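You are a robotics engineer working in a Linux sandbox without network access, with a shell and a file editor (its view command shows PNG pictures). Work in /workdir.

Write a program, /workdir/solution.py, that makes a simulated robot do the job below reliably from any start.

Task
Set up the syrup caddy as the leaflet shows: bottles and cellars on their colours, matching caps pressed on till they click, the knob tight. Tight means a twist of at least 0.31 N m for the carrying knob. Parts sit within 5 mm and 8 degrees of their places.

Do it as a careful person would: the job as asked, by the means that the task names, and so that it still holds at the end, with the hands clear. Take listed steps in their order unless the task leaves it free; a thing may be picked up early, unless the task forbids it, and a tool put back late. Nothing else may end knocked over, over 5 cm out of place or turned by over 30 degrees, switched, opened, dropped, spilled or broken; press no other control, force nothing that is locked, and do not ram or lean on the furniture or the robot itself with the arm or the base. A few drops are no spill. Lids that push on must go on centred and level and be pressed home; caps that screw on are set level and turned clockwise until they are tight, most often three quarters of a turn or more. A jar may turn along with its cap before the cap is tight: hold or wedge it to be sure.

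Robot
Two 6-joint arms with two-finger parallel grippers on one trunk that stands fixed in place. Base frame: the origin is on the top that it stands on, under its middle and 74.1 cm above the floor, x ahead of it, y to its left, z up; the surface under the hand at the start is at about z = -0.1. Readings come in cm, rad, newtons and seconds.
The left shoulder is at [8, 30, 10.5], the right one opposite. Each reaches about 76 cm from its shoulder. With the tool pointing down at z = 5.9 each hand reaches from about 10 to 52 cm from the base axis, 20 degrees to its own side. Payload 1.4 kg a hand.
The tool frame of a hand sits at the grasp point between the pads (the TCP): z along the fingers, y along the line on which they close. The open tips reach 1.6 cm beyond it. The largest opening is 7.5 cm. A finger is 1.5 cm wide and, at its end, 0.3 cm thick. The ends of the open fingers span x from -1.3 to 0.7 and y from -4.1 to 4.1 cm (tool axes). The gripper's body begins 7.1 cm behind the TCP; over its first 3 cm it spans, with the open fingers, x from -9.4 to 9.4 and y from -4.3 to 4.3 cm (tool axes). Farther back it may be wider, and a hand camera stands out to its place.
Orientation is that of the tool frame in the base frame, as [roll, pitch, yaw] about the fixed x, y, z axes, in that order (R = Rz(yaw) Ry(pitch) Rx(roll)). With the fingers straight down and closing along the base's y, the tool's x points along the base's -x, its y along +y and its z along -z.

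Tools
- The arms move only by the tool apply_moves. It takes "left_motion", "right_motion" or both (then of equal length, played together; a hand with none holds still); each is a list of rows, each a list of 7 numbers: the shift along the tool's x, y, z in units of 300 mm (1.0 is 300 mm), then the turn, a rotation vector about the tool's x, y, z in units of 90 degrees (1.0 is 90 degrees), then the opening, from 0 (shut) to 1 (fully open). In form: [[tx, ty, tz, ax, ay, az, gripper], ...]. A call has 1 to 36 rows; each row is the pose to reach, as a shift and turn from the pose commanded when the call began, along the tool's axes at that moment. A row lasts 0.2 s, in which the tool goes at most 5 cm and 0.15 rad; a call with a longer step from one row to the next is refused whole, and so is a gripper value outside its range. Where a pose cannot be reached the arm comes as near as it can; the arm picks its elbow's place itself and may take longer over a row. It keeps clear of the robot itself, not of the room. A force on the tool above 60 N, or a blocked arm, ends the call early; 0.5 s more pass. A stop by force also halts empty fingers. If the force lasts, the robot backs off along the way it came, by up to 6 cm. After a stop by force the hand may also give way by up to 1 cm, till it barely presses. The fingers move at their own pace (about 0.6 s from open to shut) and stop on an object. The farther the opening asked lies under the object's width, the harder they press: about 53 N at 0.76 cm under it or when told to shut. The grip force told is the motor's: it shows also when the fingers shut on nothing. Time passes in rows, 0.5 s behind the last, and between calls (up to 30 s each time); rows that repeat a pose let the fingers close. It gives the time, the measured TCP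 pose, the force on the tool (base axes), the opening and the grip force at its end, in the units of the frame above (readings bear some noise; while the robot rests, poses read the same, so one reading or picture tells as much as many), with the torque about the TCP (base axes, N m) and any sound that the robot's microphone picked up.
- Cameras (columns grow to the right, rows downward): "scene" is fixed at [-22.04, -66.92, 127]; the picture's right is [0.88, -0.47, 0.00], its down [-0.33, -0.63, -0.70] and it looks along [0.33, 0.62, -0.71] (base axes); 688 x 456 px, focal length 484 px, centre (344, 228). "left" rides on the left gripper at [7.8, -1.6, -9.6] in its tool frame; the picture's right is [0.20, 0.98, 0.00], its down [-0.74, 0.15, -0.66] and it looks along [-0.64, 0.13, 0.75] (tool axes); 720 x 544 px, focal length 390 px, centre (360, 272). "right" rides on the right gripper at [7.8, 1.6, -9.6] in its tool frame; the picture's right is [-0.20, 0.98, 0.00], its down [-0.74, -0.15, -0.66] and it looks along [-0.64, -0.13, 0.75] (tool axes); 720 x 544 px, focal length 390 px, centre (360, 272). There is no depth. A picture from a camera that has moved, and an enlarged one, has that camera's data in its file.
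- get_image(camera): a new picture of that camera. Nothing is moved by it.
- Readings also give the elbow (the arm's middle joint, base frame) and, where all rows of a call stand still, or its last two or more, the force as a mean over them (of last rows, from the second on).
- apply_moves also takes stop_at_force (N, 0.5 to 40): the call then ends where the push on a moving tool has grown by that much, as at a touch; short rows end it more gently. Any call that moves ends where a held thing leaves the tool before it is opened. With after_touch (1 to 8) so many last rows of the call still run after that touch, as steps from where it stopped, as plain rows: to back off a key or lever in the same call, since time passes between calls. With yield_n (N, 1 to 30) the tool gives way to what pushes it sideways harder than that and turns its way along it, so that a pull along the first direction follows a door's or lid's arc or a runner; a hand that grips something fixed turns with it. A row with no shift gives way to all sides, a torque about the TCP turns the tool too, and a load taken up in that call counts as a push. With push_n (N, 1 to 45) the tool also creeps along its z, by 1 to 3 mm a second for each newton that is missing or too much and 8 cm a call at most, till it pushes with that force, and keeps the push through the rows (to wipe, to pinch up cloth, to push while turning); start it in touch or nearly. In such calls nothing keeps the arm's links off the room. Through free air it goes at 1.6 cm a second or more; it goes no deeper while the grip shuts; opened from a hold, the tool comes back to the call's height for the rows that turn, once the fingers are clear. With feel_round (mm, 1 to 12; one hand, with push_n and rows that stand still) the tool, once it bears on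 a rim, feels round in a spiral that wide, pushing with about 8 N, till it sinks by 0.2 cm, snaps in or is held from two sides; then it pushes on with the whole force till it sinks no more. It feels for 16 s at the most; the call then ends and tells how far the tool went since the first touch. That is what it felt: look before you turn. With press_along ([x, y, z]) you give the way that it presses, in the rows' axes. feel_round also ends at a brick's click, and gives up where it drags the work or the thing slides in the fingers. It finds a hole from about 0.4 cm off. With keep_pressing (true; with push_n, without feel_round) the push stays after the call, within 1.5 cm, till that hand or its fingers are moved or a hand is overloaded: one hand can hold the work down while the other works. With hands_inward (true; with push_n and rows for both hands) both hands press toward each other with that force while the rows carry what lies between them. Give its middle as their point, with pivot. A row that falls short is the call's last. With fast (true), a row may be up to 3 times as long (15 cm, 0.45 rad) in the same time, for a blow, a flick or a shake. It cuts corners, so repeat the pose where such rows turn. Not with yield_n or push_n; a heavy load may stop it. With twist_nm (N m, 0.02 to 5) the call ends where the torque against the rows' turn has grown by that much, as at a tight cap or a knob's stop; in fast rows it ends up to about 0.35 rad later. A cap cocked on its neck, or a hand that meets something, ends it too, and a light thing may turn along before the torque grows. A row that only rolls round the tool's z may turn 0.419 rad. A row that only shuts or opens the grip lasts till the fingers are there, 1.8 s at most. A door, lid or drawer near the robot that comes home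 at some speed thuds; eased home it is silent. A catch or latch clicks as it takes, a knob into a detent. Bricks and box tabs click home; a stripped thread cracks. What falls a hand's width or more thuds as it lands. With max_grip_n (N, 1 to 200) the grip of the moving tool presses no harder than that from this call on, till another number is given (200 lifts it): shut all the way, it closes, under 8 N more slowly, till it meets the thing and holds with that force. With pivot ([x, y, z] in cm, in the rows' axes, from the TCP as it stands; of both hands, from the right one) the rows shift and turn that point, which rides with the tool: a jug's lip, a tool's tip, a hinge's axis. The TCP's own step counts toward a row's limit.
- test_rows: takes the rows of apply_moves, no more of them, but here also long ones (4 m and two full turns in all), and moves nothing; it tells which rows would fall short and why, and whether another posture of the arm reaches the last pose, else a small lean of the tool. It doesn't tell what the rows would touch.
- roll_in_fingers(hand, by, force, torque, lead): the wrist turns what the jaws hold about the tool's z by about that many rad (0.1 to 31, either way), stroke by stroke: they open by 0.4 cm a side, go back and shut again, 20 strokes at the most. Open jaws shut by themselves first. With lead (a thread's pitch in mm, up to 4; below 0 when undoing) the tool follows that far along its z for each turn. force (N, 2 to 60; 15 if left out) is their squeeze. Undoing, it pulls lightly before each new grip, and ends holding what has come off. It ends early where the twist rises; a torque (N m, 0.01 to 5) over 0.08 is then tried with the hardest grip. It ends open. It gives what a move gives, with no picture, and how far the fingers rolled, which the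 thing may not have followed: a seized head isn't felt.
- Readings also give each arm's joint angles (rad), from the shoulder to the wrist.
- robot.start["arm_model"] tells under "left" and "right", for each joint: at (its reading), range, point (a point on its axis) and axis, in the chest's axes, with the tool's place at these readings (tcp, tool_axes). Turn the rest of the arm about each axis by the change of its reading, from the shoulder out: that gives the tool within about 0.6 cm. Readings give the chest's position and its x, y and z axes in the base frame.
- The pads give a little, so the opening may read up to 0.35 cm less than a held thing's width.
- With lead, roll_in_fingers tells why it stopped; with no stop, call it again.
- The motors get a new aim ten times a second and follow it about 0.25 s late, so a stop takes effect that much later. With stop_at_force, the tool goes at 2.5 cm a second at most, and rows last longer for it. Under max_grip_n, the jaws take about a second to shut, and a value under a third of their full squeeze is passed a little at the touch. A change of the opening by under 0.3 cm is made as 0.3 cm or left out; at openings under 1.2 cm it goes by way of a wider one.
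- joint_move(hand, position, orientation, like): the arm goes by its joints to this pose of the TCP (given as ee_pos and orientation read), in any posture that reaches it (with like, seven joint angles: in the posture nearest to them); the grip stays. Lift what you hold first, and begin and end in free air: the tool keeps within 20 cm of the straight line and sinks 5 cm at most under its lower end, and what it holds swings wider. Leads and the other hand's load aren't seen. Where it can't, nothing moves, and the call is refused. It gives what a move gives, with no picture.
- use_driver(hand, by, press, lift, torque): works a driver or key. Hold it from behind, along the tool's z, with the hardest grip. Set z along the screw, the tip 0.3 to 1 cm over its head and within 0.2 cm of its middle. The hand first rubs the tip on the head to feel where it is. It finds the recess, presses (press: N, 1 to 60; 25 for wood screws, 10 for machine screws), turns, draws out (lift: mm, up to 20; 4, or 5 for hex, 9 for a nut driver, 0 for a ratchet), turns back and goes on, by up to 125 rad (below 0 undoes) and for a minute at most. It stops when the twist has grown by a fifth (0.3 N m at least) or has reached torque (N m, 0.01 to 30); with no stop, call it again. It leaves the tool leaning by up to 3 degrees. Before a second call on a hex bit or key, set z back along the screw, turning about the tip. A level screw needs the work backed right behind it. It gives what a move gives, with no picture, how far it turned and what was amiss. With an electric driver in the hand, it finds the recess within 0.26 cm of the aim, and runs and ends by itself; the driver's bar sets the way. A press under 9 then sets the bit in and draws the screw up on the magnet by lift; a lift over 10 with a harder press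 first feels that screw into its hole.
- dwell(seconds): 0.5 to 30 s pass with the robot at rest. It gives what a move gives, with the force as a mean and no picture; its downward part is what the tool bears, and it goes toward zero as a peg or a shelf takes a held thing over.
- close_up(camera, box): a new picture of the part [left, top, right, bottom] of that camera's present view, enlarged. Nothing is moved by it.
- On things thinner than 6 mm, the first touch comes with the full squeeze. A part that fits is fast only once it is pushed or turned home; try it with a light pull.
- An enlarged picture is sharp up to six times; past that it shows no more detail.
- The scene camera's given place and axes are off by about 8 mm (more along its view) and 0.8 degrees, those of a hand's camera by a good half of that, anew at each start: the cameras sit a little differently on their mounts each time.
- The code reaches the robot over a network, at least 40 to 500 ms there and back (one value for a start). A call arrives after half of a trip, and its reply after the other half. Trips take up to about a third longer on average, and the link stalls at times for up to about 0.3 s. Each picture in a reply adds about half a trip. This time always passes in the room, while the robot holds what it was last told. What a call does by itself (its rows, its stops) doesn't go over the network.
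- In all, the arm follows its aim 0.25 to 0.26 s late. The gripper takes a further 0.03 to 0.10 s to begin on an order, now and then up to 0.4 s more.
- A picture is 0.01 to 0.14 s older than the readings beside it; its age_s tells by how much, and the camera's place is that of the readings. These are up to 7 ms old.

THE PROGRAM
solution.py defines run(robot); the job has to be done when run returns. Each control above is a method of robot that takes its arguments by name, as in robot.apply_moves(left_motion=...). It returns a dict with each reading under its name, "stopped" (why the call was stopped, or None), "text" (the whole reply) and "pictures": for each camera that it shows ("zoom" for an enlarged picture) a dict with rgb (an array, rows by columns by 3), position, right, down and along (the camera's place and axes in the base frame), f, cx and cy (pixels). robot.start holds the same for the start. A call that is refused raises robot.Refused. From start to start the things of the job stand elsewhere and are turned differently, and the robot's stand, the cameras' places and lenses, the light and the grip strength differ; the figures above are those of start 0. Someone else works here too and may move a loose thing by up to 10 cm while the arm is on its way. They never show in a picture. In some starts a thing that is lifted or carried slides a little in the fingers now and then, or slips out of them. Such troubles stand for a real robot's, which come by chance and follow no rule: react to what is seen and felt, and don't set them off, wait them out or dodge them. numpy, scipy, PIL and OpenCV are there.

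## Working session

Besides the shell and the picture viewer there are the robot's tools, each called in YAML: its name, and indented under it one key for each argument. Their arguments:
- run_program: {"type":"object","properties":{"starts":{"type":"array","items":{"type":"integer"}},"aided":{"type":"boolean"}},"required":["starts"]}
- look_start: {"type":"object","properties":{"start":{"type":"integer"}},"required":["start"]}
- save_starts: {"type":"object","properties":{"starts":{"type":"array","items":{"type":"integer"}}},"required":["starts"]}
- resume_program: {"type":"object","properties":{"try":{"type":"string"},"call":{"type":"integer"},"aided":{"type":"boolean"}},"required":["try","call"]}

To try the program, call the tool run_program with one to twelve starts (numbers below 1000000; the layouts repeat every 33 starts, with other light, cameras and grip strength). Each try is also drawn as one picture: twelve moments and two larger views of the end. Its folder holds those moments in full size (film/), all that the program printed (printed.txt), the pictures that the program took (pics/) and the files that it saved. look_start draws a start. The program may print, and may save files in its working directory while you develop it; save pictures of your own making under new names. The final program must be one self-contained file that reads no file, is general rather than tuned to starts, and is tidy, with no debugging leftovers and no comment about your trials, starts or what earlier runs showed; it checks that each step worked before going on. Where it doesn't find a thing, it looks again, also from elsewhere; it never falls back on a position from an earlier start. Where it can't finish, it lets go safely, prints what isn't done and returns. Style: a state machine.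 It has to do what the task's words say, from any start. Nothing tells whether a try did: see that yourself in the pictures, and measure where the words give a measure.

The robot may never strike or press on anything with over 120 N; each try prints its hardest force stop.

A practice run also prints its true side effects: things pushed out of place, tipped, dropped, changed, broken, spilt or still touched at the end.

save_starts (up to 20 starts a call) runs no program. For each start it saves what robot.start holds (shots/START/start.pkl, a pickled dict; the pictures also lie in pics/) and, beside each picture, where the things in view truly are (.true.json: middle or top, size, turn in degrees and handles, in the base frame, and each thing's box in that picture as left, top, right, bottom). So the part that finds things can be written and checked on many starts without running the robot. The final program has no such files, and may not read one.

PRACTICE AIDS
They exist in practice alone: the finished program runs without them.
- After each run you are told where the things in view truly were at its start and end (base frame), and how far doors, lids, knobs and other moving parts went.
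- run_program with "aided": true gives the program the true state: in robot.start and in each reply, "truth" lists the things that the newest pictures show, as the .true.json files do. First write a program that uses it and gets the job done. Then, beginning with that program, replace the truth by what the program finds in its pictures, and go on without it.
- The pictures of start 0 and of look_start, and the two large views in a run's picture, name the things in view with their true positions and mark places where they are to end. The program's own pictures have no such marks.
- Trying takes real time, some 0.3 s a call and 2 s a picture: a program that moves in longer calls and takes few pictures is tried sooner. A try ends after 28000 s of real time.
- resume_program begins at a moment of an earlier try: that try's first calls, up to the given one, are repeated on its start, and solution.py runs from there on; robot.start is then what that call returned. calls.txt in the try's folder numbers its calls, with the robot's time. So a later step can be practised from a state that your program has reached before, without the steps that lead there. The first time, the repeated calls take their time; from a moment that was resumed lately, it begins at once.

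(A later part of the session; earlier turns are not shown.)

```bash
cd /workdir/runs/014*; pwd; cut -c1-240 trace.txt | grep -v "=====\|shot"
```

```text
/workdir/runs/014_start12
[153|334|1] grasp ('right', 0, np.float64(-0.47), 'tilt', 20, 'take -0.19 set -0.10 slide 0.0')
[156|342|2] hover 9.20 (116, np.float64(0.8189655172413793)) [-0.  0.  0. -0. -0. -0.]
[157|345|2]    settle [0.12 0.02 0.2 ] [0.09 0.34 0.15 0.03 0.23 0.14]
[158|346|2]    settle [-0.06 -0.02 -0.05] [-0.09  0.27  0.08 -0.05 -0.22 -0.3 ]
[159|348|2] gripped 3.50 3.60 31.70 [-0.06 -0.05 -0.1 ]
[162|355|2] in hand (89, np.float64(0.8314606741573034)) [ 0.04 -0.08 -0.01  0.05 -0.06 -0.  ]
[162|355|2] seat view [('caddy', 62, 0.97), ('guide plate', 67, 0.9), ('long spacer', 79, 0.85), ('black cellar', 117, 0.85), ('white cellar', 102, 0.71)] [-0.04  0.   -0.  ]
[162|355|2]    settle [ 0.38 -0.26  0.09] [ 0.63 -0.11  0.18 -0.32  0.09 -0.05]
[163|357|2]    settle [-0.11  0.16 -0.12] [ 0.19 -0.73  0.95 -0.8  -0.05  0.06]
[165|359|2] in hand (89, np.float64(0.8089887640449438)) [ 0.   -0.   -0.01  0.02  0.07 -0.  ]
[165|359|2] seat view [('caddy', 60, 0.93), ('guide plate', 64, 0.86), ('long spacer', 87, 0.84), ('black cellar', 117, 0.79), ('white cellar', 97, 0.67)] [ 0.06 -0.06 -0.02]
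[165|359|2]    settle [-0.28  0.2   0.53] [-0.   -0.72  0.66 -0.54  0.05 -0.17]
[166|361|2]    settle [-0.05 -0.04  0.05] [-0.08 -0.84  1.01 -0.91 -0.18 -0.16]
[167|362|2]    settle [-0.06  0.04 -0.09] [-0.05 -0.46  0.22 -0.26 -0.02 -0.17]
[169|365|2] down 1.45 foot [-0.12  0.05  1.52] yaw 0.09 lean [0.15 0.04] F [0.3 0.4 0.8] M [0.01, 0.0, 0.03] lag [-0.16 -0.31  0.75 -0.74  0.03 -0.16] w 3.50
[170|366|2] down 1.15 foot [-0.08  0.06  1.09] yaw 0.01 lean [0.25 0.17] F [1.3 1.3 1.7] M [-0.02, -0.01, -0.03] lag [-0.13 -0.5   0.75 -0.7   0.02 -0.2 ] w 3.50
[171|367|2] down 0.85 foot [-0.04  0.02  0.78] yaw 0.00 lean [0.24 0.29] F [3.3 3.3 4. ] M [-0.22, 0.2, -0.04] lag [-0.1  -0.6   0.88 -0.84 -0.04 -0.15] w 3.50
[172|368|2] down 0.55 foot [-0.18  0.17  0.76] yaw 0.17 lean [ 0.08 -0.24] F [-0.4 -1.3  3. ] M [-0.13, 0.37, 0.06] lag [-0.26 -0.21  0.86 -0.67  0.11 -0.22] w 3.50
[173|369|2] down 0.25 foot [-0.17  0.17  0.79] yaw -0.02 lean [-0.05 -0.79] F [1.9 1.1 4.6] M [-0.1, 0.39, -0.01] lag [-0.16  0.23  0.86 -0.58  0.27 -0.38] w 3.50
[174|370|2] down -0.05 foot [-0.08  0.11  0.76] yaw -0.19 lean [-0.14 -1.08] F [0.5 1.1 5.6] M [-0.12, 0.29, 0.04] lag [-0.03  0.45  1.11 -0.75  0.38 -0.39] w 3.50
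[175|370|2] [29.8  4.5 13.7 27.   0. ] [ 29.8   4.5  -0.1 -90.    0. ]
[176|372|2] grip foot [-0.11  0.16  0.75] yaw -0.35 lean [-0.28 -1.43] F [-0.1  0.1  3.6] M [-0.1, 0.25, -0.01] lag [-0.05  0.92  0.34 -0.04  0.39 -0.62] w 3.46
[177|375|2] stroke 0 True foot [0.08 0.03 0.72] yaw -58.91 lean [-0.26 -0.5 ] F [-1.4  0.3  0.6] M [-0.16, -0.23, 0.03] lag [ 0.05  0.34  0.5  -0.06  0.28  1.1 ] w 3.46
[178|375|2] [ 29.8   4.5  13.7 -32.    0. ] [ 29.8   4.5  -0.1 -90.    0. ]
[182|382|2] regrip foot [-0.11  0.05  0.8 ] yaw 0.19 lean [-0.05  0.02] F [-0.2  0.4  1.8] M [0.01, -0.28, 0.05] lag [-0.12  0.13 -0.04  0.02 -0.08  0.  ] w 3.46
[183|386|2] stroke 1 True foot [-0.04  0.05  0.78] yaw -58.84 lean [-0.58 -0.49] F [0.2 2.  4. ] M [-0.44, -0.09, 0.06] lag [-0.11  0.7  -0.08  0.28 -0.03  0.98] w 3.46
[184|386|2] [ 29.8   4.5  13.7 -92.    0. ] [ 29.8   4.5  -0.1 -90.    0. ]
[188|392|2] regrip foot [-0.04  0.13  0.82] yaw -0.04 lean [-0.26  0.01] F [-0.6  0.   0.5] M [-0.06, -0.13, 0.02] lag [-0.19  0.09 -0.09  0.29 -0.33 -0.2 ] w 3.46
[189|396|2] stroke 2 True foot [0.09 0.1  0.79] yaw -58.84 lean [-0.92 -0.91] F [-0.1  0.7  0.4] M [-0.45, -0.11, 0.08] lag [-0.06  1.14 -0.84  1.15 -0.07  1.06] w 3.46
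[190|396|3] [  29.8    4.5   13.7 -151.     0. ] [ 29.8   4.5  -0.1 -90.    0. ]
[194|403|3] regrip foot [-0.06  0.1   0.89] yaw 0.09 lean [-0.26  0.02] F [0.8 1.1 1.7] M [-0.04, 0.09, 0.01] lag [-0.17  0.1   0.08  0.09 -0.28 -0.07] w 3.46
[195|406|3] stroke 3 True foot [0.08 0.04 0.82] yaw -59.15 lean [-0.49 -0.62] F [-1.7 -1.9 -0.5] M [-0.18, -0.28, 0.03] lag [ 0.01  0.64 -0.11  0.41  0.07  0.83] w 3.46
[196|406|3] [ 29.8   4.5  13.7 149.    0. ] [ 29.8   4.5  -0.1 -90.    0. ]
[200|413|3] regrip foot [-0.04  0.04  0.96] yaw 0.01 lean [-0.09  0.1 ] F [-0.2  1.2  1.5] M [-0.04, -0.06, 0.06] lag [-0.09 -0.02  0.36 -0.22 -0.19 -0.07] w 3.46
[201|417|3] stroke 4 True foot [0.05 0.   0.93] yaw -59.25 lean [-0.72 -0.61] F [-0.5  2.2  2.9] M [-0.42, -0.2, 0.07] lag [-0.05  0.89 -0.41  0.54 -0.17  0.68] w 3.46
[202|417|3] [29.8  4.5 13.6 89.   0. ] [ 29.8   4.5  -0.1 -90.    0. ]
[206|423|3] regrip foot [ 0.   -0.08  1.04] yaw -0.16 lean [-0.17  0.19] F [-2.2 -0.8 -0.1] M [0.09, -0.36, -0.03] lag [-0.04  0.15  0.03 -0.11 -0.33 -0.12] w 3.47
[207|427|3] stroke 5 True foot [-0.09 -0.04  1.  ] yaw -58.89 lean [-0.39 -0.23] F [-1.4  0.6  2. ] M [-0.38, -0.2, 0.05] lag [-0.1   0.54  0.17 -0.13 -0.02  0.93] w 3.47
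[208|427|3] [29.8  4.5 13.6 30.   0. ] [ 29.8   4.5  -0.1 -90.    0. ]
[212|434|3] regrip foot [-0.06  0.08  1.13] yaw -0.21 lean [-0.26  0.03] F [-0.9  1.1  0.2] M [-0.01, 0.05, 0.03] lag [-0.18  0.13  0.1   0.09 -0.39 -0.35] w 3.47
[213|438|3] stroke 6 True foot [0.05 0.04 1.08] yaw -58.93 lean [-0.58 -0.78] F [-1.3 -0.5  0.5] M [-0.28, -0.28, 0.06] lag [-0.    0.93 -0.53  0.75  0.13  1.01] w 3.46
[214|438|3] [ 29.8   4.5  13.6 -29.    0. ] [ 29.8   4.5  -0.1 -90.    0. ]
[218|444|3] regrip foot [0.01 0.01 1.24] yaw 0.07 lean [-0.27 -0.12] F [-1.3  0.1  0.2] M [0.01, -0.06, -0.04] lag [-0.04  0.32 -0.18  0.2  -0.17  0.03] w 3.47
[219|448|3] stroke 7 True foot [ 0.1  -0.03  1.18] yaw -58.91 lean [-0.47 -0.65] F [-0.4  1.9  0.2] M [-0.31, -0.19, 0.03] lag [ 0.07  0.81 -0.36  0.54  0.2   1.15] w 3.46
[220|448|3] [ 29.8   4.5  13.6 -89.    0. ] [ 29.8   4.5  -0.1 -90.    0. ]
[224|455|3] regrip foot [-0.07  0.02  1.3 ] yaw -0.06 lean [-0.48 -0.01] F [-0.2  0.1  1.3] M [-0.08, 0.02, 0.02] lag [-0.21  0.5  -0.51  0.44 -0.5  -0.19] w 3.47
[225|458|3] stroke 8 True foot [-0.04  0.02  1.24] yaw -59.04 lean [-0.52 -0.36] F [-1.6 -1.4  0.5] M [-0.31, -0.12, 0.06] lag [-0.11  0.59  0.03  0.13 -0.1   0.79] w 3.46
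[226|458|3] [  29.8    4.5   13.6 -148.     0. ] [ 29.8   4.5  -0.1 -90.    0. ]
[230|465|3] regrip foot [-0.04  0.01  1.34] yaw -0.09 lean [-0.38 -0.01] F [-0.6 -0.3  0.5] M [-0.06, -0.05, -0.01] lag [-0.14  0.41 -0.45  0.39 -0.4  -0.16] w 3.46
[231|469|3] stroke 9 True foot [ 0.11 -0.04  1.33] yaw -59.42 lean [-0.35 -0.6 ] F [0.4 1.6 2.8] M [-0.12, -0.07, 0.02] lag [0.09 0.55 0.2  0.08 0.12 0.67] w 3.46
[232|469|3] [ 29.8   4.5  13.5 153.    0. ] [ 29.8   4.5  -0.1 -90.    0. ]
[236|476|3] regrip foot [-0.05 -0.03  1.46] yaw -0.18 lean [-0.28  0.06] F [-0.8 -0.9  0.5] M [0.08, -0.21, -0.04] lag [-0.1   0.35 -0.26  0.16 -0.37 -0.21] w 3.44
[237|480|3] stroke 10 True foot [-0.2   0.11  1.43] yaw -58.91 lean [-0.46 -0.44] F [0.5 1.8 4. ] M [-0.15, -0.03, 0.1] lag [-0.3   0.61  0.07  0.08 -0.05  0.67] w 3.44
[238|480|3] [29.8  4.5 13.5 94.   0. ] [ 29.8   4.5  -0.1 -90.    0. ]
[242|486|3] regrip foot [-0.03  0.02  1.55] yaw 0.06 lean [-0.39  0.11] F [-0.7 -0.5 -0.4] M [0.0, -0.07, -0.04] lag [-0.16  0.21 -0.07  0.1  -0.44 -0.05] w 3.43
[243|490|3] stroke 11 True foot [-0.11  0.12  1.47] yaw -58.66 lean [-0.5  -0.59] F [-1.4 -1.6  0.4] M [-0.18, -0.14, 0.01] lag [-0.17  0.74 -0.29  0.5   0.1   1.03] w 3.42
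[244|490|3] [29.8  4.5 13.5 36.   0. ] [ 29.8   4.5  -0.1 -90.    0. ]
[248|497|3] regrip foot [ 0.   -0.02  1.62] yaw -0.20 lean [-0.15 -0.11] F [0.3 0.7 1.8] M [-0.07, 0.03, -0.02] lag [-0.02  0.33 -0.21  0.19 -0.15 -0.16] w 3.42
```

```bash
cd /workdir/dev; wc -l *.py; cat build.py ed.py devtools.py; cat p0_geom.py p1_shapes.py
```

```text
    32 build.py
     8 common.py
    68 devtools.py
    10 ed.py
    51 mock.py
    13 mont.py
   165 p0_geom.py
   247 p1_shapes.py
   180 p2_vision.py
   186 p3_calib.py
   263 p4_scene.py
   119 p5_arm.py
   252 p6_plan.py
   204 p7_job.py
    64 shapecal.py
     8 show.py
    10 t1.py
    20 t2.py
    26 t3.py
    21 t4.py
    23 x1.py
  1970 total
"""build.py [final | dev [resume RUN CALL] [extra.py]]"""
import sys,glob,re,base64,zlib,os
os.chdir(os.path.dirname(os.path.abspath(__file__)))
args=sys.argv[1:]; final=args[:1]==['final']
out=[]
for f in sorted(glob.glob('p[0-9]_*.py')):
    lines=[l for l in open(f).read().split('\n') if not re.match(r'from p\d_\w+ import',l)]
    if final: lines=[l for l in lines if not l.rstrip().endswith('# DEV')]
    out.append('\n'.join(lines).strip('\n'))
src='\n\n\n'.join(out)+'\n'
if not final:
    src+='\n'+open('devtools.py').read()+'\nCKPT=None\n'
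    if 'resume' in args:
        k=args.index('resume'); a,_,b=args[k+1].partition(':'); run=glob.glob('../runs/%03d_start%s'%(int(a),b or '*'))[0]
        src+='CKPT=%r\n'%base64.b64encode(zlib.compress(open('%s/ckpt_%04d.pkl'%(run,int(args[k+2])),'rb').read()))
        print('try',os.path.basename(run),'call',args[k+2])
    src+='''
STOP=%r
def experiment(job,label): job.work(getattr(job,label))
def run(robot):
    robot=Counting(robot)
    if CKPT: job,label=restore(zlib.decompress(base64.b64decode(CKPT)),robot,globals())
    else:
        pickle.dump({k:v for k,v in robot.start.items()},open('start.pkl','wb')); job,label=Job(robot),'begin'
    try: experiment(job,label)
    except Exception:
        import traceback; trace(traceback.format_exc()); raise
'''%next((a[5:] for a in args if a.startswith('stop=')),'-')
    for a in args:
        if a.endswith('.py'): src+=open(a).read()
compile(src,'solution.py','exec')
open('../solution.py','w').write(src); print(len(src.split('\n')),'lines')
import os
def sub(p,*pairs):
    p=os.path.join('/workdir/dev',p); s=open(p).read()
    for a,b in zip(pairs[::2],pairs[1::2]):
        assert s.count(a)==1,(s.count(a),a)
        s=s.replace(a,b)
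    open(p,'w').write(s)
def between(p,a,b,new):
    p=os.path.join('/workdir/dev',p); s=open(p).read(); i=s.index(a); j=s.index(b,i) if b else len(s)
    open(p,'w').write(s[:i]+new+s[j:])
# development aids (not part of the final program)
import pickle, time as _time, builtins, io, base64, zlib, copy, sys, os
import numpy as np, cv2
np.set_printoptions(precision=2, suppress=True, linewidth=220)
_LOG=[]; _T0=_time.time(); _STATE={'t':0,'calls':0,'n':0,'truth':{},'file':None,'live':False}
def _fmt(a):
    if isinstance(a,(float,np.floating)): return '%.2f'%a
    return str(a)
def trace(*a):
    line='[%d|%.0f|%.0f] '%(_STATE['calls'],_STATE['t'],_time.process_time())+' '.join(map(_fmt,a))
    if _STATE['live']:
        with open('trace.txt','a') as f: f.write(line+'\n')
    else: print(line)
def heard(arm):
    r=arm.reply; _STATE['t']=r['t']
    extra=[l for l in r['text'].split('\n') if l.strip() and not l.startswith(('left_','right_','chest','t:','stops so far','left joints allow','right joints allow'))]
    if extra: trace('   heard',extra)
def keep(arm,picture):
    _STATE['n']+=1
    d=dict(hand=arm.hand,aim=arm.aim,width=arm.width(),pic=dict(picture,rgb=cv2.imencode('.png',picture['rgb'])[1]),truth=copy.deepcopy(_STATE['truth']),
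           load=arm.load and arm.load.name,load_pose=arm.load_pose,errors=arm.model.errors.copy(),mount=arm.model.mount)
    pickle.dump(d,open('shot_%03d.pkl'%_STATE['n'],'wb')); trace('shot',_STATE['n'],arm.hand)
NAMES={'caddy':'syrup caddy base','yellow bottle':'maple syrup bottle','red bottle':'cherry syrup bottle','blue bottle':'blueberry syrup bottle','green bottle':'apple syrup bottle',
 'white cellar':'small salt cellar','black cellar':'small pepper cellar','guide plate':'guide plate','short spacer':'short spacer','long spacer':'long spacer','sign':'hotcake sign','knob':'carrying knob',
 **{c+' cap':c+' pour cap' for c in('yellow','red','blue','green')}}
def true_of(name):
    t=_STATE['truth'].get(NAMES[name])
    if not t: return None
    p=np.array(t['centre'][:2]+[t['foot_top_z'][0]],float)
    if name=='caddy':
        a=np.radians(t['yaw']); p[:2]-=0.8*np.array([-np.sin(a),np.cos(a)])
    return np.r_[p,t['yaw'],t['tilt']]
class Counting:
    def __init__(self,robot):
        self._r=robot; self.start=robot.start; self.Refused=robot.Refused; _STATE['live']=True; self._note(robot.start)
    def _note(self,r):
        for t in r.get('truth') or []:
            if 'size' in t: _STATE['truth'][t['name']]=t
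    def __getattr__(self,name):
        if name.startswith('_'): raise AttributeError(name)
        def call(**kw):
            _STATE['calls']+=1; r=getattr(self._r,name)(**kw); self._note(r); return r
        return call
class _Pickler(pickle.Pickler):
    def persistent_id(self,o):
        if isinstance(o,Counting): return ('robot',)
        if isinstance(o,type) and _G.get(o.__name__) is o and o.__module__==_G['Job'].__module__: return ('class',o.__name__)
        if type(o).__name__=='View': return ('view',o.f,tuple(o.centre))
        if type(o).__name__=='Step': return ('step',o.name)
        if type(o).__name__=='Shape': return ('shape',self.shapes[id(o)])
def checkpoint(job,label):
    b=io.BytesIO(); p=_Pickler(b); p.shapes={id(t.shape):n for n,t in job.scene.things.items()}
    for arm in job.arms: arm.reply={k:v for k,v in arm.reply.items() if k!='pictures'}
    p.dump((job,label,dict(_STATE))); open('ckpt_%04d.pkl'%_STATE['calls'],'wb').write(b.getvalue()); trace('=====',label,job.step and job.step.name)
def restore(data,robot,g):
    class R: start=None
    shapes={t.name:t.shape for t in g['make_things']()}
    class U(pickle.Unpickler):
        def persistent_load(self,i):
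            if i[0]=='robot': return robot
            if i[0]=='class': return g[i[1]]
            if i[0]=='view': return g['View'](dict(rgb=np.zeros((544,720,3),np.uint8),f=i[1],cx=i[2][0]+.5,cy=i[2][1]+.5))
            if i[0]=='step': return next(s for s in g['STEPS'] if s.name==i[1])
            return shapes[i[1]]
    job,label,state=U(io.BytesIO(data)).load(); state.pop('live'); _STATE.update(state)
    return job,label
_G=globals()
for _n in('trace','heard','keep','true_of','checkpoint'): setattr(builtins,_n,globals()[_n])
import functools
import itertools

import cv2
import numpy as np
from scipy import ndimage
from scipy.sparse.csgraph import dijkstra
from scipy.spatial import ConvexHull
from scipy.spatial.transform import Rotation

# Lengths are in cm, angles in rad; poses are 4 x 4 matrices.
DEG = np.pi / 180
UP = np.array([0.0, 0.0, 1.0])
HANDS = ("left", "right")
JOINT_LEVERS = np.array([35, 35, 35, 25, 25, 25])    # about how far the hand goes per rad of each joint


# ---------------------------------------------------------------- geometry

def unit(v):
    v = np.asarray(v, float)
    return v / np.maximum(np.linalg.norm(v, axis=-1, keepdims=True), 1e-12)


def wrap(angle, period=2 * np.pi):
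    return (angle + period / 2) % period - period / 2


def shift(x=0.0, y=0.0, z=0.0):
    """A pure translation; the arguments may be arrays."""
    xyz = np.stack(np.broadcast_arrays(x, y, z), -1)
    T = np.broadcast_to(np.eye(4), xyz.shape[:-1] + (4, 4)).copy()
    T[..., :3, 3] = xyz
    return T


def turn(axis, angle):
    """A pure rotation about the x (0), y (1) or z (2) axis; the angle may be an array."""
    c, s = np.cos(angle), np.sin(angle)
    T = np.broadcast_to(np.eye(4), np.shape(c) + (4, 4)).copy()
    i, j = (axis + 1) % 3, (axis + 2) % 3
    T[..., i, i], T[..., j, j], T[..., i, j], T[..., j, i] = c, c, -s, s
    return T


def from_vector(v):
    """The poses with translation v[:3] and rotation vector v[3:]."""
    v = np.array(v, float)
    T = shift(v[..., 0], v[..., 1], v[..., 2])
    T[..., :3, :3] = Rotation.from_rotvec(v[..., 3:6]).as_matrix()
    return T


def to_vector(T):
    return np.concatenate([T[..., :3, 3], Rotation.from_matrix(T[..., :3, :3]).as_rotvec()], -1)


def small_vector(T):
    """A quicker to_vector for poses that turn only a little."""
    return np.concatenate([T[..., :3, 3], (T[..., (2, 0, 1), (1, 2, 0)] - T[..., (1, 2, 0), (2, 0, 1)]) / 2], -1)


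def inverse(T):
    out = np.array(T)
    out[..., :3, :3] = np.swapaxes(T[..., :3, :3], -1, -2)
    out[..., :3, 3] = -np.einsum("...ij,...j->...i", out[..., :3, :3], T[..., :3, 3])
    return out


def apply(T, points):
    points = np.asarray(points, float)
    if points.ndim == 1:
        return T[..., :3, :3] @ points + T[..., :3, 3]
    return points @ np.swapaxes(T[..., :3, :3], -1, -2) + T[..., None, :3, 3]


def adjoint(T):
    """Carries a small motion (shift, turn) from the frame T into its parent frame."""
    (x, y, z), out = T[:3, 3], np.zeros((6, 6))
    out[:3, :3] = out[3:, 3:] = T[:3, :3]
    out[:3, 3:] = np.array([[0, -z, y], [z, 0, -x], [-y, x, 0]]) @ T[:3, :3]
    return out


def spread(shifts, turns_in_degrees):
    """The covariance of a pose that is uncertain by so much along and about its axes."""
    return np.diag(np.r_[np.broadcast_to(shifts, 3), np.broadcast_to(turns_in_degrees, 3) * DEG] ** 2)


def lean_of(T):
    return np.arccos(np.clip(T[2, 2], -1, 1))


def yaw_of(T):
    return np.arctan2(T[1, 0], T[0, 0])


def upright(T, z):
    """The pose stood upright at this height."""
    return shift(T[0, 3], T[1, 3], z) @ turn(2, yaw_of(T))


def hand_turn(yaw, tilt):
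    """Fingers down, swung forward by tilt towards the heading yaw; they close level."""
    return turn(2, yaw) @ turn(1, np.pi - np.asarray(tilt))


def read_pose(reply, hand):
    T = shift(*reply[hand + "_ee_pos"])
    T[:3, :3] = Rotation.from_euler("xyz", reply[hand + "_orientation"]).as_matrix()
    return T


# -------------------------------------------------------------- kinematics

class Chain:
    """One arm: base yaw, shoulder, elbow, wrist pitch, wrist yaw and roll."""

    def __init__(self, start, hand):
        model = start["arm_model"][hand]
        at, point = np.array(model["at"]), np.array(model["point"]) + start["chest position"]
        axes = np.array(model["tool_axes"])
        tcp = np.array(model["tcp"]) + start["chest position"]
        self.foot = np.r_[point[0, :2], 0.0]
        self.shoulder = np.array([np.linalg.norm(point[1, :2] - point[0, :2]), 0.0, point[1, 2]])
        self.upper = np.linalg.norm(point[3] - point[1])
        self.fore = np.linalg.norm(point[4] - point[3])
        self.bend = np.arccos(unit(point[3] - point[1]) @ unit(point[4] - point[3])) - at[3]
        self.wrist = (point[5] - point[4]) @ axes[2]
        self.tool = np.array([(tcp - point[6]) @ axes[0], 0.0, (tcp - point[5]) @ axes[2]])
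        span = np.array(model["range"])
        self.high = np.array([2.4, span[1, 1], span[3, 1], span[4, 1], np.ptp(span[5]) / 2, span[6, 1]])
        self.low = np.array([-2.4, span[1, 0], 0.12 - self.bend, span[4, 0], -self.high[4], span[6, 0]])

    def frames(self, q):
        """The frames at the shoulder, elbow, wrist pitch, wrist centre and tool."""
        q = np.moveaxis(np.asarray(q, float), -1, 0)
        shoulder = shift(*self.foot) @ turn(2, q[0]) @ shift(*self.shoulder) @ turn(1, q[1])
        elbow = shoulder @ shift(z=self.upper) @ turn(1, q[2] + self.bend)
        pitch = elbow @ shift(z=self.fore) @ turn(1, q[3] - self.bend)
        centre = pitch @ shift(z=self.wrist) @ turn(0, q[4])
        return shoulder, elbow, pitch, centre, centre @ turn(2, q[5]) @ shift(*self.tool)

    def forward(self, q):
        return self.frames(q)[-1]

    def solve(self, T):
        """The joints for tool poses; out of reach gives an elbow angle below its limit."""
        centre = apply(T, -self.tool) - self.foot
        yaw = np.arctan2(centre[..., 1], centre[..., 0])
        R = (turn(2, -yaw) @ T)[..., :3, :3]
        pitch = np.arctan2(R[..., 0, 2], R[..., 2, 2]) % (2 * np.pi)
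        side = -np.arcsin(np.clip(R[..., 1, 2], -1, 1))
        roll = np.arctan2(R[..., 1, 0], R[..., 1, 1])
        x = np.hypot(centre[..., 0], centre[..., 1]) - self.shoulder[0] - self.wrist * np.sin(pitch)
        z = centre[..., 2] - self.shoulder[2] - self.wrist * np.cos(pitch)
        cosine = (x * x + z * z - self.upper ** 2 - self.fore ** 2) / (2 * self.upper * self.fore)
        fold = np.arccos(np.clip(cosine, -1, 1))
        lift = np.arctan2(x, z) - np.arctan2(self.fore * np.sin(fold), self.upper + self.fore * np.cos(fold))
        elbow = fold - self.bend - np.maximum(cosine - 1, 0)
        return np.stack([yaw, lift, elbow, pitch - lift - fold + self.bend, side, roll], -1)

    def room(self, q):
        """How far the joints are from their nearest limit."""
        return np.minimum(q - self.low, self.high - q).min(-1)
from p0_geom import *  # DEV


# ------------------------------------------------------------------ shapes

# How the colour changes across an edge, from outside a painted face to inside it.
TINT = {None: (0, 0, 0), "red": (0.9, -0.7, -0.3), "green": (-1.0, 0.8, 0.2), "blue": (-0.7, -0.3, 1.0),
        "yellow": (0.55, 0.45, -1.0), "black": (-0.58, -0.58, -0.58), "white": (0.58, 0.58, 0.58)}
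# Hue, its tolerance and the least saturation of the paints.
PAINT = {"red": (358, 17, 0.4), "yellow": (48, 13, 0.5), "green": (143, 35, 0.22), "blue": (222, 20, 0.3)}

# The caddy's frame is at the foot of its post, on top of its base; its slot lies towards +y.
BASE_HEIGHT = 1.2
POST_TOP, POST_SHOULDER = 13.3, 11.8
SLOT_Y, SLOT_TOP = 7.7, 1.35
SPOTS = {"green": (6.0, 3.1), "blue": (-6.0, 3.1), "red": (6.0, -3.1), "yellow": (-6.0, -3.1),
         "black": (0.0, 4.0), "white": (0.0, -4.0)}
SHORT_SPACER, LONG_SPACER, PLATE_HUB, PLATE_THICKNESS, BOTTLE_HEIGHT = 2.6, 6.1, 3.2, 0.4, 9.6
KNOB_SEAT, CAP_SEAT = SHORT_SPACER + PLATE_HUB + LONG_SPACER, 8.2
TRAY_FLOOR, TRAY_RIBS, TRAY_RIMS = 0.4, 1.3, (1.1, 1.6)


def circle(n):
    angle = (np.arange(n) + 0.5) * 2 * np.pi / n
    return np.stack([np.cos(angle), np.sin(angle), np.zeros(n)], 1)


class Solid:
    """A convex body; round holes along z let the sight through."""

    def __init__(self, corners, holes=()):
        self.corners, self.holes = np.array(corners, float), holes
        self.hull = ConvexHull(self.corners)
        self.planes = np.unique(self.hull.equations.round(4), axis=0)

    @classmethod
    def box(cls, xs, ys, zs, holes=()):
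        return cls(list(itertools.product(xs, ys, zs)), holes)

    @classmethod
    def lathe(cls, *profile):
        return cls(np.vstack([circle(12) * r * 1.02 + UP * z for r, z in profile]))

    def distance(self, points):
        return (points @ self.planes[:, :3].T + self.planes[:, 3]).max(-1)

    def hides(self, eye, points, grow):
        """Whether the body, grown by so much, lies between the eye and each point."""
        start = points @ self.planes[:, :3].T + self.planes[:, 3] - grow
        rate = (eye - points) @ self.planes[:, :3].T
        cross = -start / np.where(np.abs(rate) < 1e-9, 1e-9, rate)
        enter = np.where(rate < -1e-9, cross, 0.0).max(1)
        leave = np.where(rate >= -1e-9, cross, 1.0).min(1)
        hidden = enter < leave
        for x, y, radius in self.holes:
            ends = [points + t[:, None] * (eye - points) for t in (enter, np.maximum(enter, leave))]
            hidden &= np.maximum(*[np.hypot(p[:, 0] - x, p[:, 1] - y) for p in ends]) > radius - grow
        return hidden

    def skin(self, spacing):
        """The corners, and points about so far apart over the surface."""
        points = []
        for a, b, c in self.corners[self.hull.simplices]:
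            n = int(2 * max(np.linalg.norm(side) for side in (b - a, c - a, c - b)) / spacing) + 1
            points += [a + (b - a) * i / n + (c - a) * j / n for i in range(n + 1) for j in range(n + 1 - i)]
        points = np.array(points)
        cells = np.round(points / spacing)
        order = np.argsort(np.linalg.norm(points / spacing - cells, axis=1))
        return np.vstack([self.corners, points[order][np.unique(cells[order], axis=0, return_index=True)[1]]])


class Shape:
    """What a thing looks like (its edges and painted faces) and the room it takes."""

    def __init__(self, *solids, symmetry=0.0, crisp=1.0):
        self.solids = solids
        self.symmetry = symmetry    # the turn after which it looks the same again; 0 if it is round
        self.crisp = crisp          # the share of its edges that shows at best
        self.corners = np.vstack([solid.corners for solid in solids])
        self.low, self.high = self.corners.min(0), self.corners.max(0)
        self.middle = (self.low + self.high) / 2
        self.reach = np.linalg.norm(self.corners - self.middle, axis=1).max()
        self.edges, self.flanks, self.faces, self.clues = [], [], [], []

    def add_edge(self, points, along, outward, tint, facing):
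        """An edge; facing 1 or -1 keeps only its near or its far part."""
        size = np.ones((len(points), 1))
        self.edges.append(np.hstack([points, along * size, outward * size, TINT[tint] * size, facing * size]))
        return self

    def ring(self, r, z, tint=None, at=(0, 0), outward=(1, 0), facing=0, n=36, clue=False):
        radial = circle(n)
        if clue:
            self.clue(None, r, z, at)
        return self.add_edge(np.r_[at, z] + r * radial, np.cross(UP, radial),
                             outward[0] * radial + outward[1] * UP, tint, facing)

    def line(self, a, b, outward, tint=None, facing=0, n=8):
        steps, along = (np.arange(n)[:, None] + 1.0) / (n + 1), np.subtract(b, a)
        return self.add_edge(a + steps * along, unit(along), unit(outward), tint, facing)

    def frame(self, half_x, half_y, z, tint=None, y=0.0, n=(8, 8)):
        for s in (-1, 1):
            self.line((-half_x, y + s * half_y, z), (half_x, y + s * half_y, z), (0, s, 0), tint, n=n[0])
            self.line((s * half_x, y - half_y, z), (s * half_x, y + half_y, z), (s, 0, 0), tint, n=n[1])
        return self

    def flank(self, r0, z0, r1, z1, tint=None, n=6):
        """The two outlines of a cone or cylinder."""
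        steps = (np.arange(n) + 0.5) / n
        self.flanks.append((r0 + steps * (r1 - r0), z0 + steps * (z1 - z0), (r1 - r0) / (z1 - z0), tint))
        return self

    def face(self, paint, r, z, at=(0, 0), side=False):
        self.faces.append((paint, np.r_[at, z] + r * circle(16), circle(16) if side else UP))
        return self

    def clue(self, paint, r, z, at=(0, 0)):
        """What to search the table for: a level ring or, with a paint, the near side of a band."""
        self.clues.append(((paint, r, z), np.r_[at, 0.0]))
        return self

    def outline(self, eye):
        """Points on the edges as seen from the eye, with their direction, outward normal and tint."""
        rows = np.vstack(self.edges)
        level = np.cross(rows[:, 3:6], UP)
        level *= np.where((level * rows[:, 6:9]).sum(1) < -1e-6, -1, 1)[:, None]
        rows = [rows[rows[:, 12] * ((eye - rows[:, :3]) * level).sum(1) >= 0, :12]]
        away, bearing = np.hypot(eye[0], eye[1]), np.arctan2(eye[1], eye[0])
        for r, z, slope, tint in self.flanks:
            cosine = (r[0] + slope * (eye[2] - z[0])) / max(away, 1e-6)
            for side in (-1, 1) if abs(cosine) < 0.9 else ():
                radial = turn(2, bearing + side * np.arccos(cosine))[:3, 0]
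                rest = np.r_[unit(slope * radial + UP), unit(radial - slope * UP), TINT[tint]]
                rows.append(np.hstack([np.outer(r, radial) + np.outer(z, UP), np.tile(rest, (len(r), 1))]))
        return np.vstack(rows)

    def hides(self, eye, points, grow):
        rays, to_middle = unit(points - eye), self.middle - eye
        close = to_middle @ to_middle - (rays @ to_middle) ** 2 < (self.reach + 0.5) ** 2
        hidden = np.zeros(len(points), bool)
        if close.any():
            hidden[close] = np.any([solid.hides(eye, points[close], grow) for solid in self.solids], 0)
        return hidden

    def distance(self, points):
        return np.min([solid.distance(points) for solid in self.solids], 0)

    @functools.lru_cache(maxsize=None)
    def skin(self, spacing=1.1):
        points = np.vstack([solid.skin(spacing) for solid in self.solids])
        return points[self.distance(points) > -0.05]


def caddy_shape():
    shape = Shape(Solid.box((-9.5, 9.5), (-6.7, 6.7), (-BASE_HEIGHT, 0)),
                  Solid.box((-0.6, 0.6), (-0.6, 0.6), (0, POST_SHOULDER)),
                  Solid.lathe((0.39, POST_SHOULDER), (0.39, POST_TOP)),
                  Solid.box((-3.4, 3.4), (SLOT_Y - 0.54, SLOT_Y + 0.54), (-BASE_HEIGHT, SLOT_TOP)),
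                  symmetry=2 * np.pi)
    for colour, at in SPOTS.items():
        shape.ring(2.183 if colour in PAINT else 1.44, 0, colour, at, n=40 if colour in PAINT else 24)
        if colour in PAINT:
            shape.face(colour, 1.5, 0, at).clue(colour, 0, 0, at)
    for x, y in itertools.product((-0.58, 0.58), repeat=2):
        shape.line((x, y, 5), (x, y, POST_SHOULDER), (x, y, 0), n=6)
    shape.frame(3.12, 0.28, SLOT_TOP, "black", SLOT_Y, (10, 2)).frame(3.39, 0.535, SLOT_TOP, "white", SLOT_Y, (10, 2))
    return shape.flank(0.38, POST_SHOULDER + 0.1, 0.38, POST_TOP - 0.2, n=3)


def spacer_shape(height):
    shape = Shape(Solid.lathe((1.29, 0), (1.29, height - 0.05)))
    shape.ring(1.265, height, "white", clue=True).ring(0.91, height - 0.09, "black", clue=True)
    return shape.flank(1.3, 0.1, 1.3, height - 0.1, n=int(2 * height) + 1).ring(1.3, 0.03, facing=1)


def plate_shape():
    holes = [(*at, 2.43 if colour in PAINT else 1.63) for colour, at in SPOTS.items()]
    shape = Shape(Solid.box((-9.2, 9.2), (-6.3, 6.3), (0, PLATE_THICKNESS), holes),
                  Solid.lathe((1.3, PLATE_THICKNESS), (1.3, PLATE_HUB)), symmetry=np.pi)
    for x, y, r in holes:
        shape.ring(r, PLATE_THICKNESS, at=(x, y), n=32 if r > 2 else 24, clue=True)
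    shape.frame(9.2, 6.3, PLATE_THICKNESS, n=(20, 14))
    return shape.frame(0.62, 0.62, PLATE_HUB, "black", n=(4, 4)).ring(1.3, PLATE_HUB, n=16)


def cellar_shape():
    shape = Shape(Solid.lathe((1.5, 0), (1.5, 5.55)), Solid.lathe((1.35, 5.55), (1.35, 6.76), (0.8, 7.37)), crisp=0.8)
    shape.ring(0.8, 7.37, n=24, clue=True).ring(1.35, 6.76, clue=True).ring(1.35, 5.55, facing=1)
    shape.ring(1.5, 5.55, clue=True).flank(1.35, 5.6, 1.35, 6.7, n=3)
    return shape.flank(1.5, 0.2, 1.5, 5.4, n=12).ring(1.5, 0.03, facing=1, n=24)


def knob_shape():
    shape = Shape(Solid.lathe((1.3, 0), (1.3, 1.87)), Solid.lathe((1.8, 1.87), (1.8, 3.38), (1.3, 3.88)))
    shape.ring(1.3, 3.88, clue=True).ring(1.8, 3.38, facing=1).ring(1.8, 3.38, "red", facing=-1, clue=True)
    shape.ring(1.8, 1.87, facing=1).ring(1.3, 0, "red", facing=1)
    shape.flank(1.8, 1.87, 1.8, 3.38, "red").flank(1.3, 0, 1.3, 1.8, "red").flank(1.8, 3.38, 1.3, 3.88, "red", n=2)
    return shape.face("red", 0.9, 3.9).face("red", 1.85, 2.6, side=True).clue("red", 0, 3.0)


def bottle_shape(colour):
    shape = Shape(Solid.lathe((2.3, 0), (2.3, 6.8), (1.45, 8.1)), Solid.lathe((1.45, 8.1), (1.45, 9.55)), crisp=0.9)
    shape.ring(2.34, 6.61, colour, outward=(0.01, 1), facing=1, n=56)
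    shape.ring(2.34, 3.5, colour, outward=(0.01, -1), facing=1, n=56).flank(2.34, 3.5, 2.34, 6.6, colour, n=4)
    shape.ring(1.455, 9.57, clue=True, n=24).ring(1.15, 9.57, n=16).flank(1.455, 8.2, 1.455, 9.3, n=3)
    for z in (3.85, 6.25):
        shape.face(colour, 2.36, z, side=True).clue(colour, 2.34, z)
    return shape


def cap_shape(colour):
    shape = Shape(Solid.lathe((1.9, 0), (1.9, 1.56), (0.57, 1.96)), Solid.lathe((0.57, 1.96), (0.3, 3.28)))
    shape.ring(1.9, 1.56, facing=1, n=48).ring(1.9, 1.56, colour, facing=-1, n=48, clue=True)
    shape.ring(1.9, 0, colour, facing=1, n=48).ring(0.3, 3.28, n=12)
    shape.flank(1.925, 0.1, 1.925, 1.5, colour, n=4).flank(0.57, 1.96, 0.3, 3.28, n=4)
    return shape.face(colour, 1.4, 1.75).face(colour, 1.96, 0.8, side=True).clue(colour, 0, 1.3)


def sign_shape():
    shape = Shape(Solid.box((-3, 3), (-0.2, 0.2), (0, 7.5)), symmetry=np.pi)
    for s in (-1, 1):
        y = 0.2 * s
        shape.line((-3, y, 7.5), (3, y, 7.5), (0, s, 0), "white", n=14)
        shape.line((2.98 * s, -0.2, 7.5), (2.98 * s, 0.2, 7.5), (s, 0, 0), "white", n=2)
        shape.line((-3, y, 6.5), (3, y, 6.5), (0, 0.01 * s, 1), "white", facing=1, n=14)
        for x in (-2.98, 2.98):
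            shape.line((x, y, 1.2), (x, y, 6.4), (x, 0, 0), n=7)
        shape.faces.append(("red", np.linspace((-2.5, 1.1 * y, 7), (2.5, 1.1 * y, 7), 8), np.array([0, s, 0])))
    for x in np.linspace(-2.6, 2.6, 7):
        shape.clue("white", 0.01, 7.5, (x, 0))
    return shape


# A finger's sections in the tool frame: z, its front and back along x, and its thickness.
FINGER = ((1.6, 0.5, -0.75, 0.27), (-1.35, 0.72, -3.0, 0.75), (-5.4, 0.9, -6.2, 2.45), (-7.5, 0.9, -9.5, 2.6))
FULL_OPENING = 7.5


@functools.lru_cache(maxsize=None)
def hand_shape(opening):
    """The gripper's body and its fingers."""
    solids = [Solid.box((-9.4, 1.2), (-4.3, 4.3), (-9.0, -6.2))]
    for side, sections in itertools.product((-1, 1), zip(FINGER, FINGER[1:])):
        solids.append(Solid([(x, side * (opening / 2 + y), z) for z, front, back, thick in sections
                             for x in (front, back) for y in (0, thick)]))
    return Shape(*solids)
```

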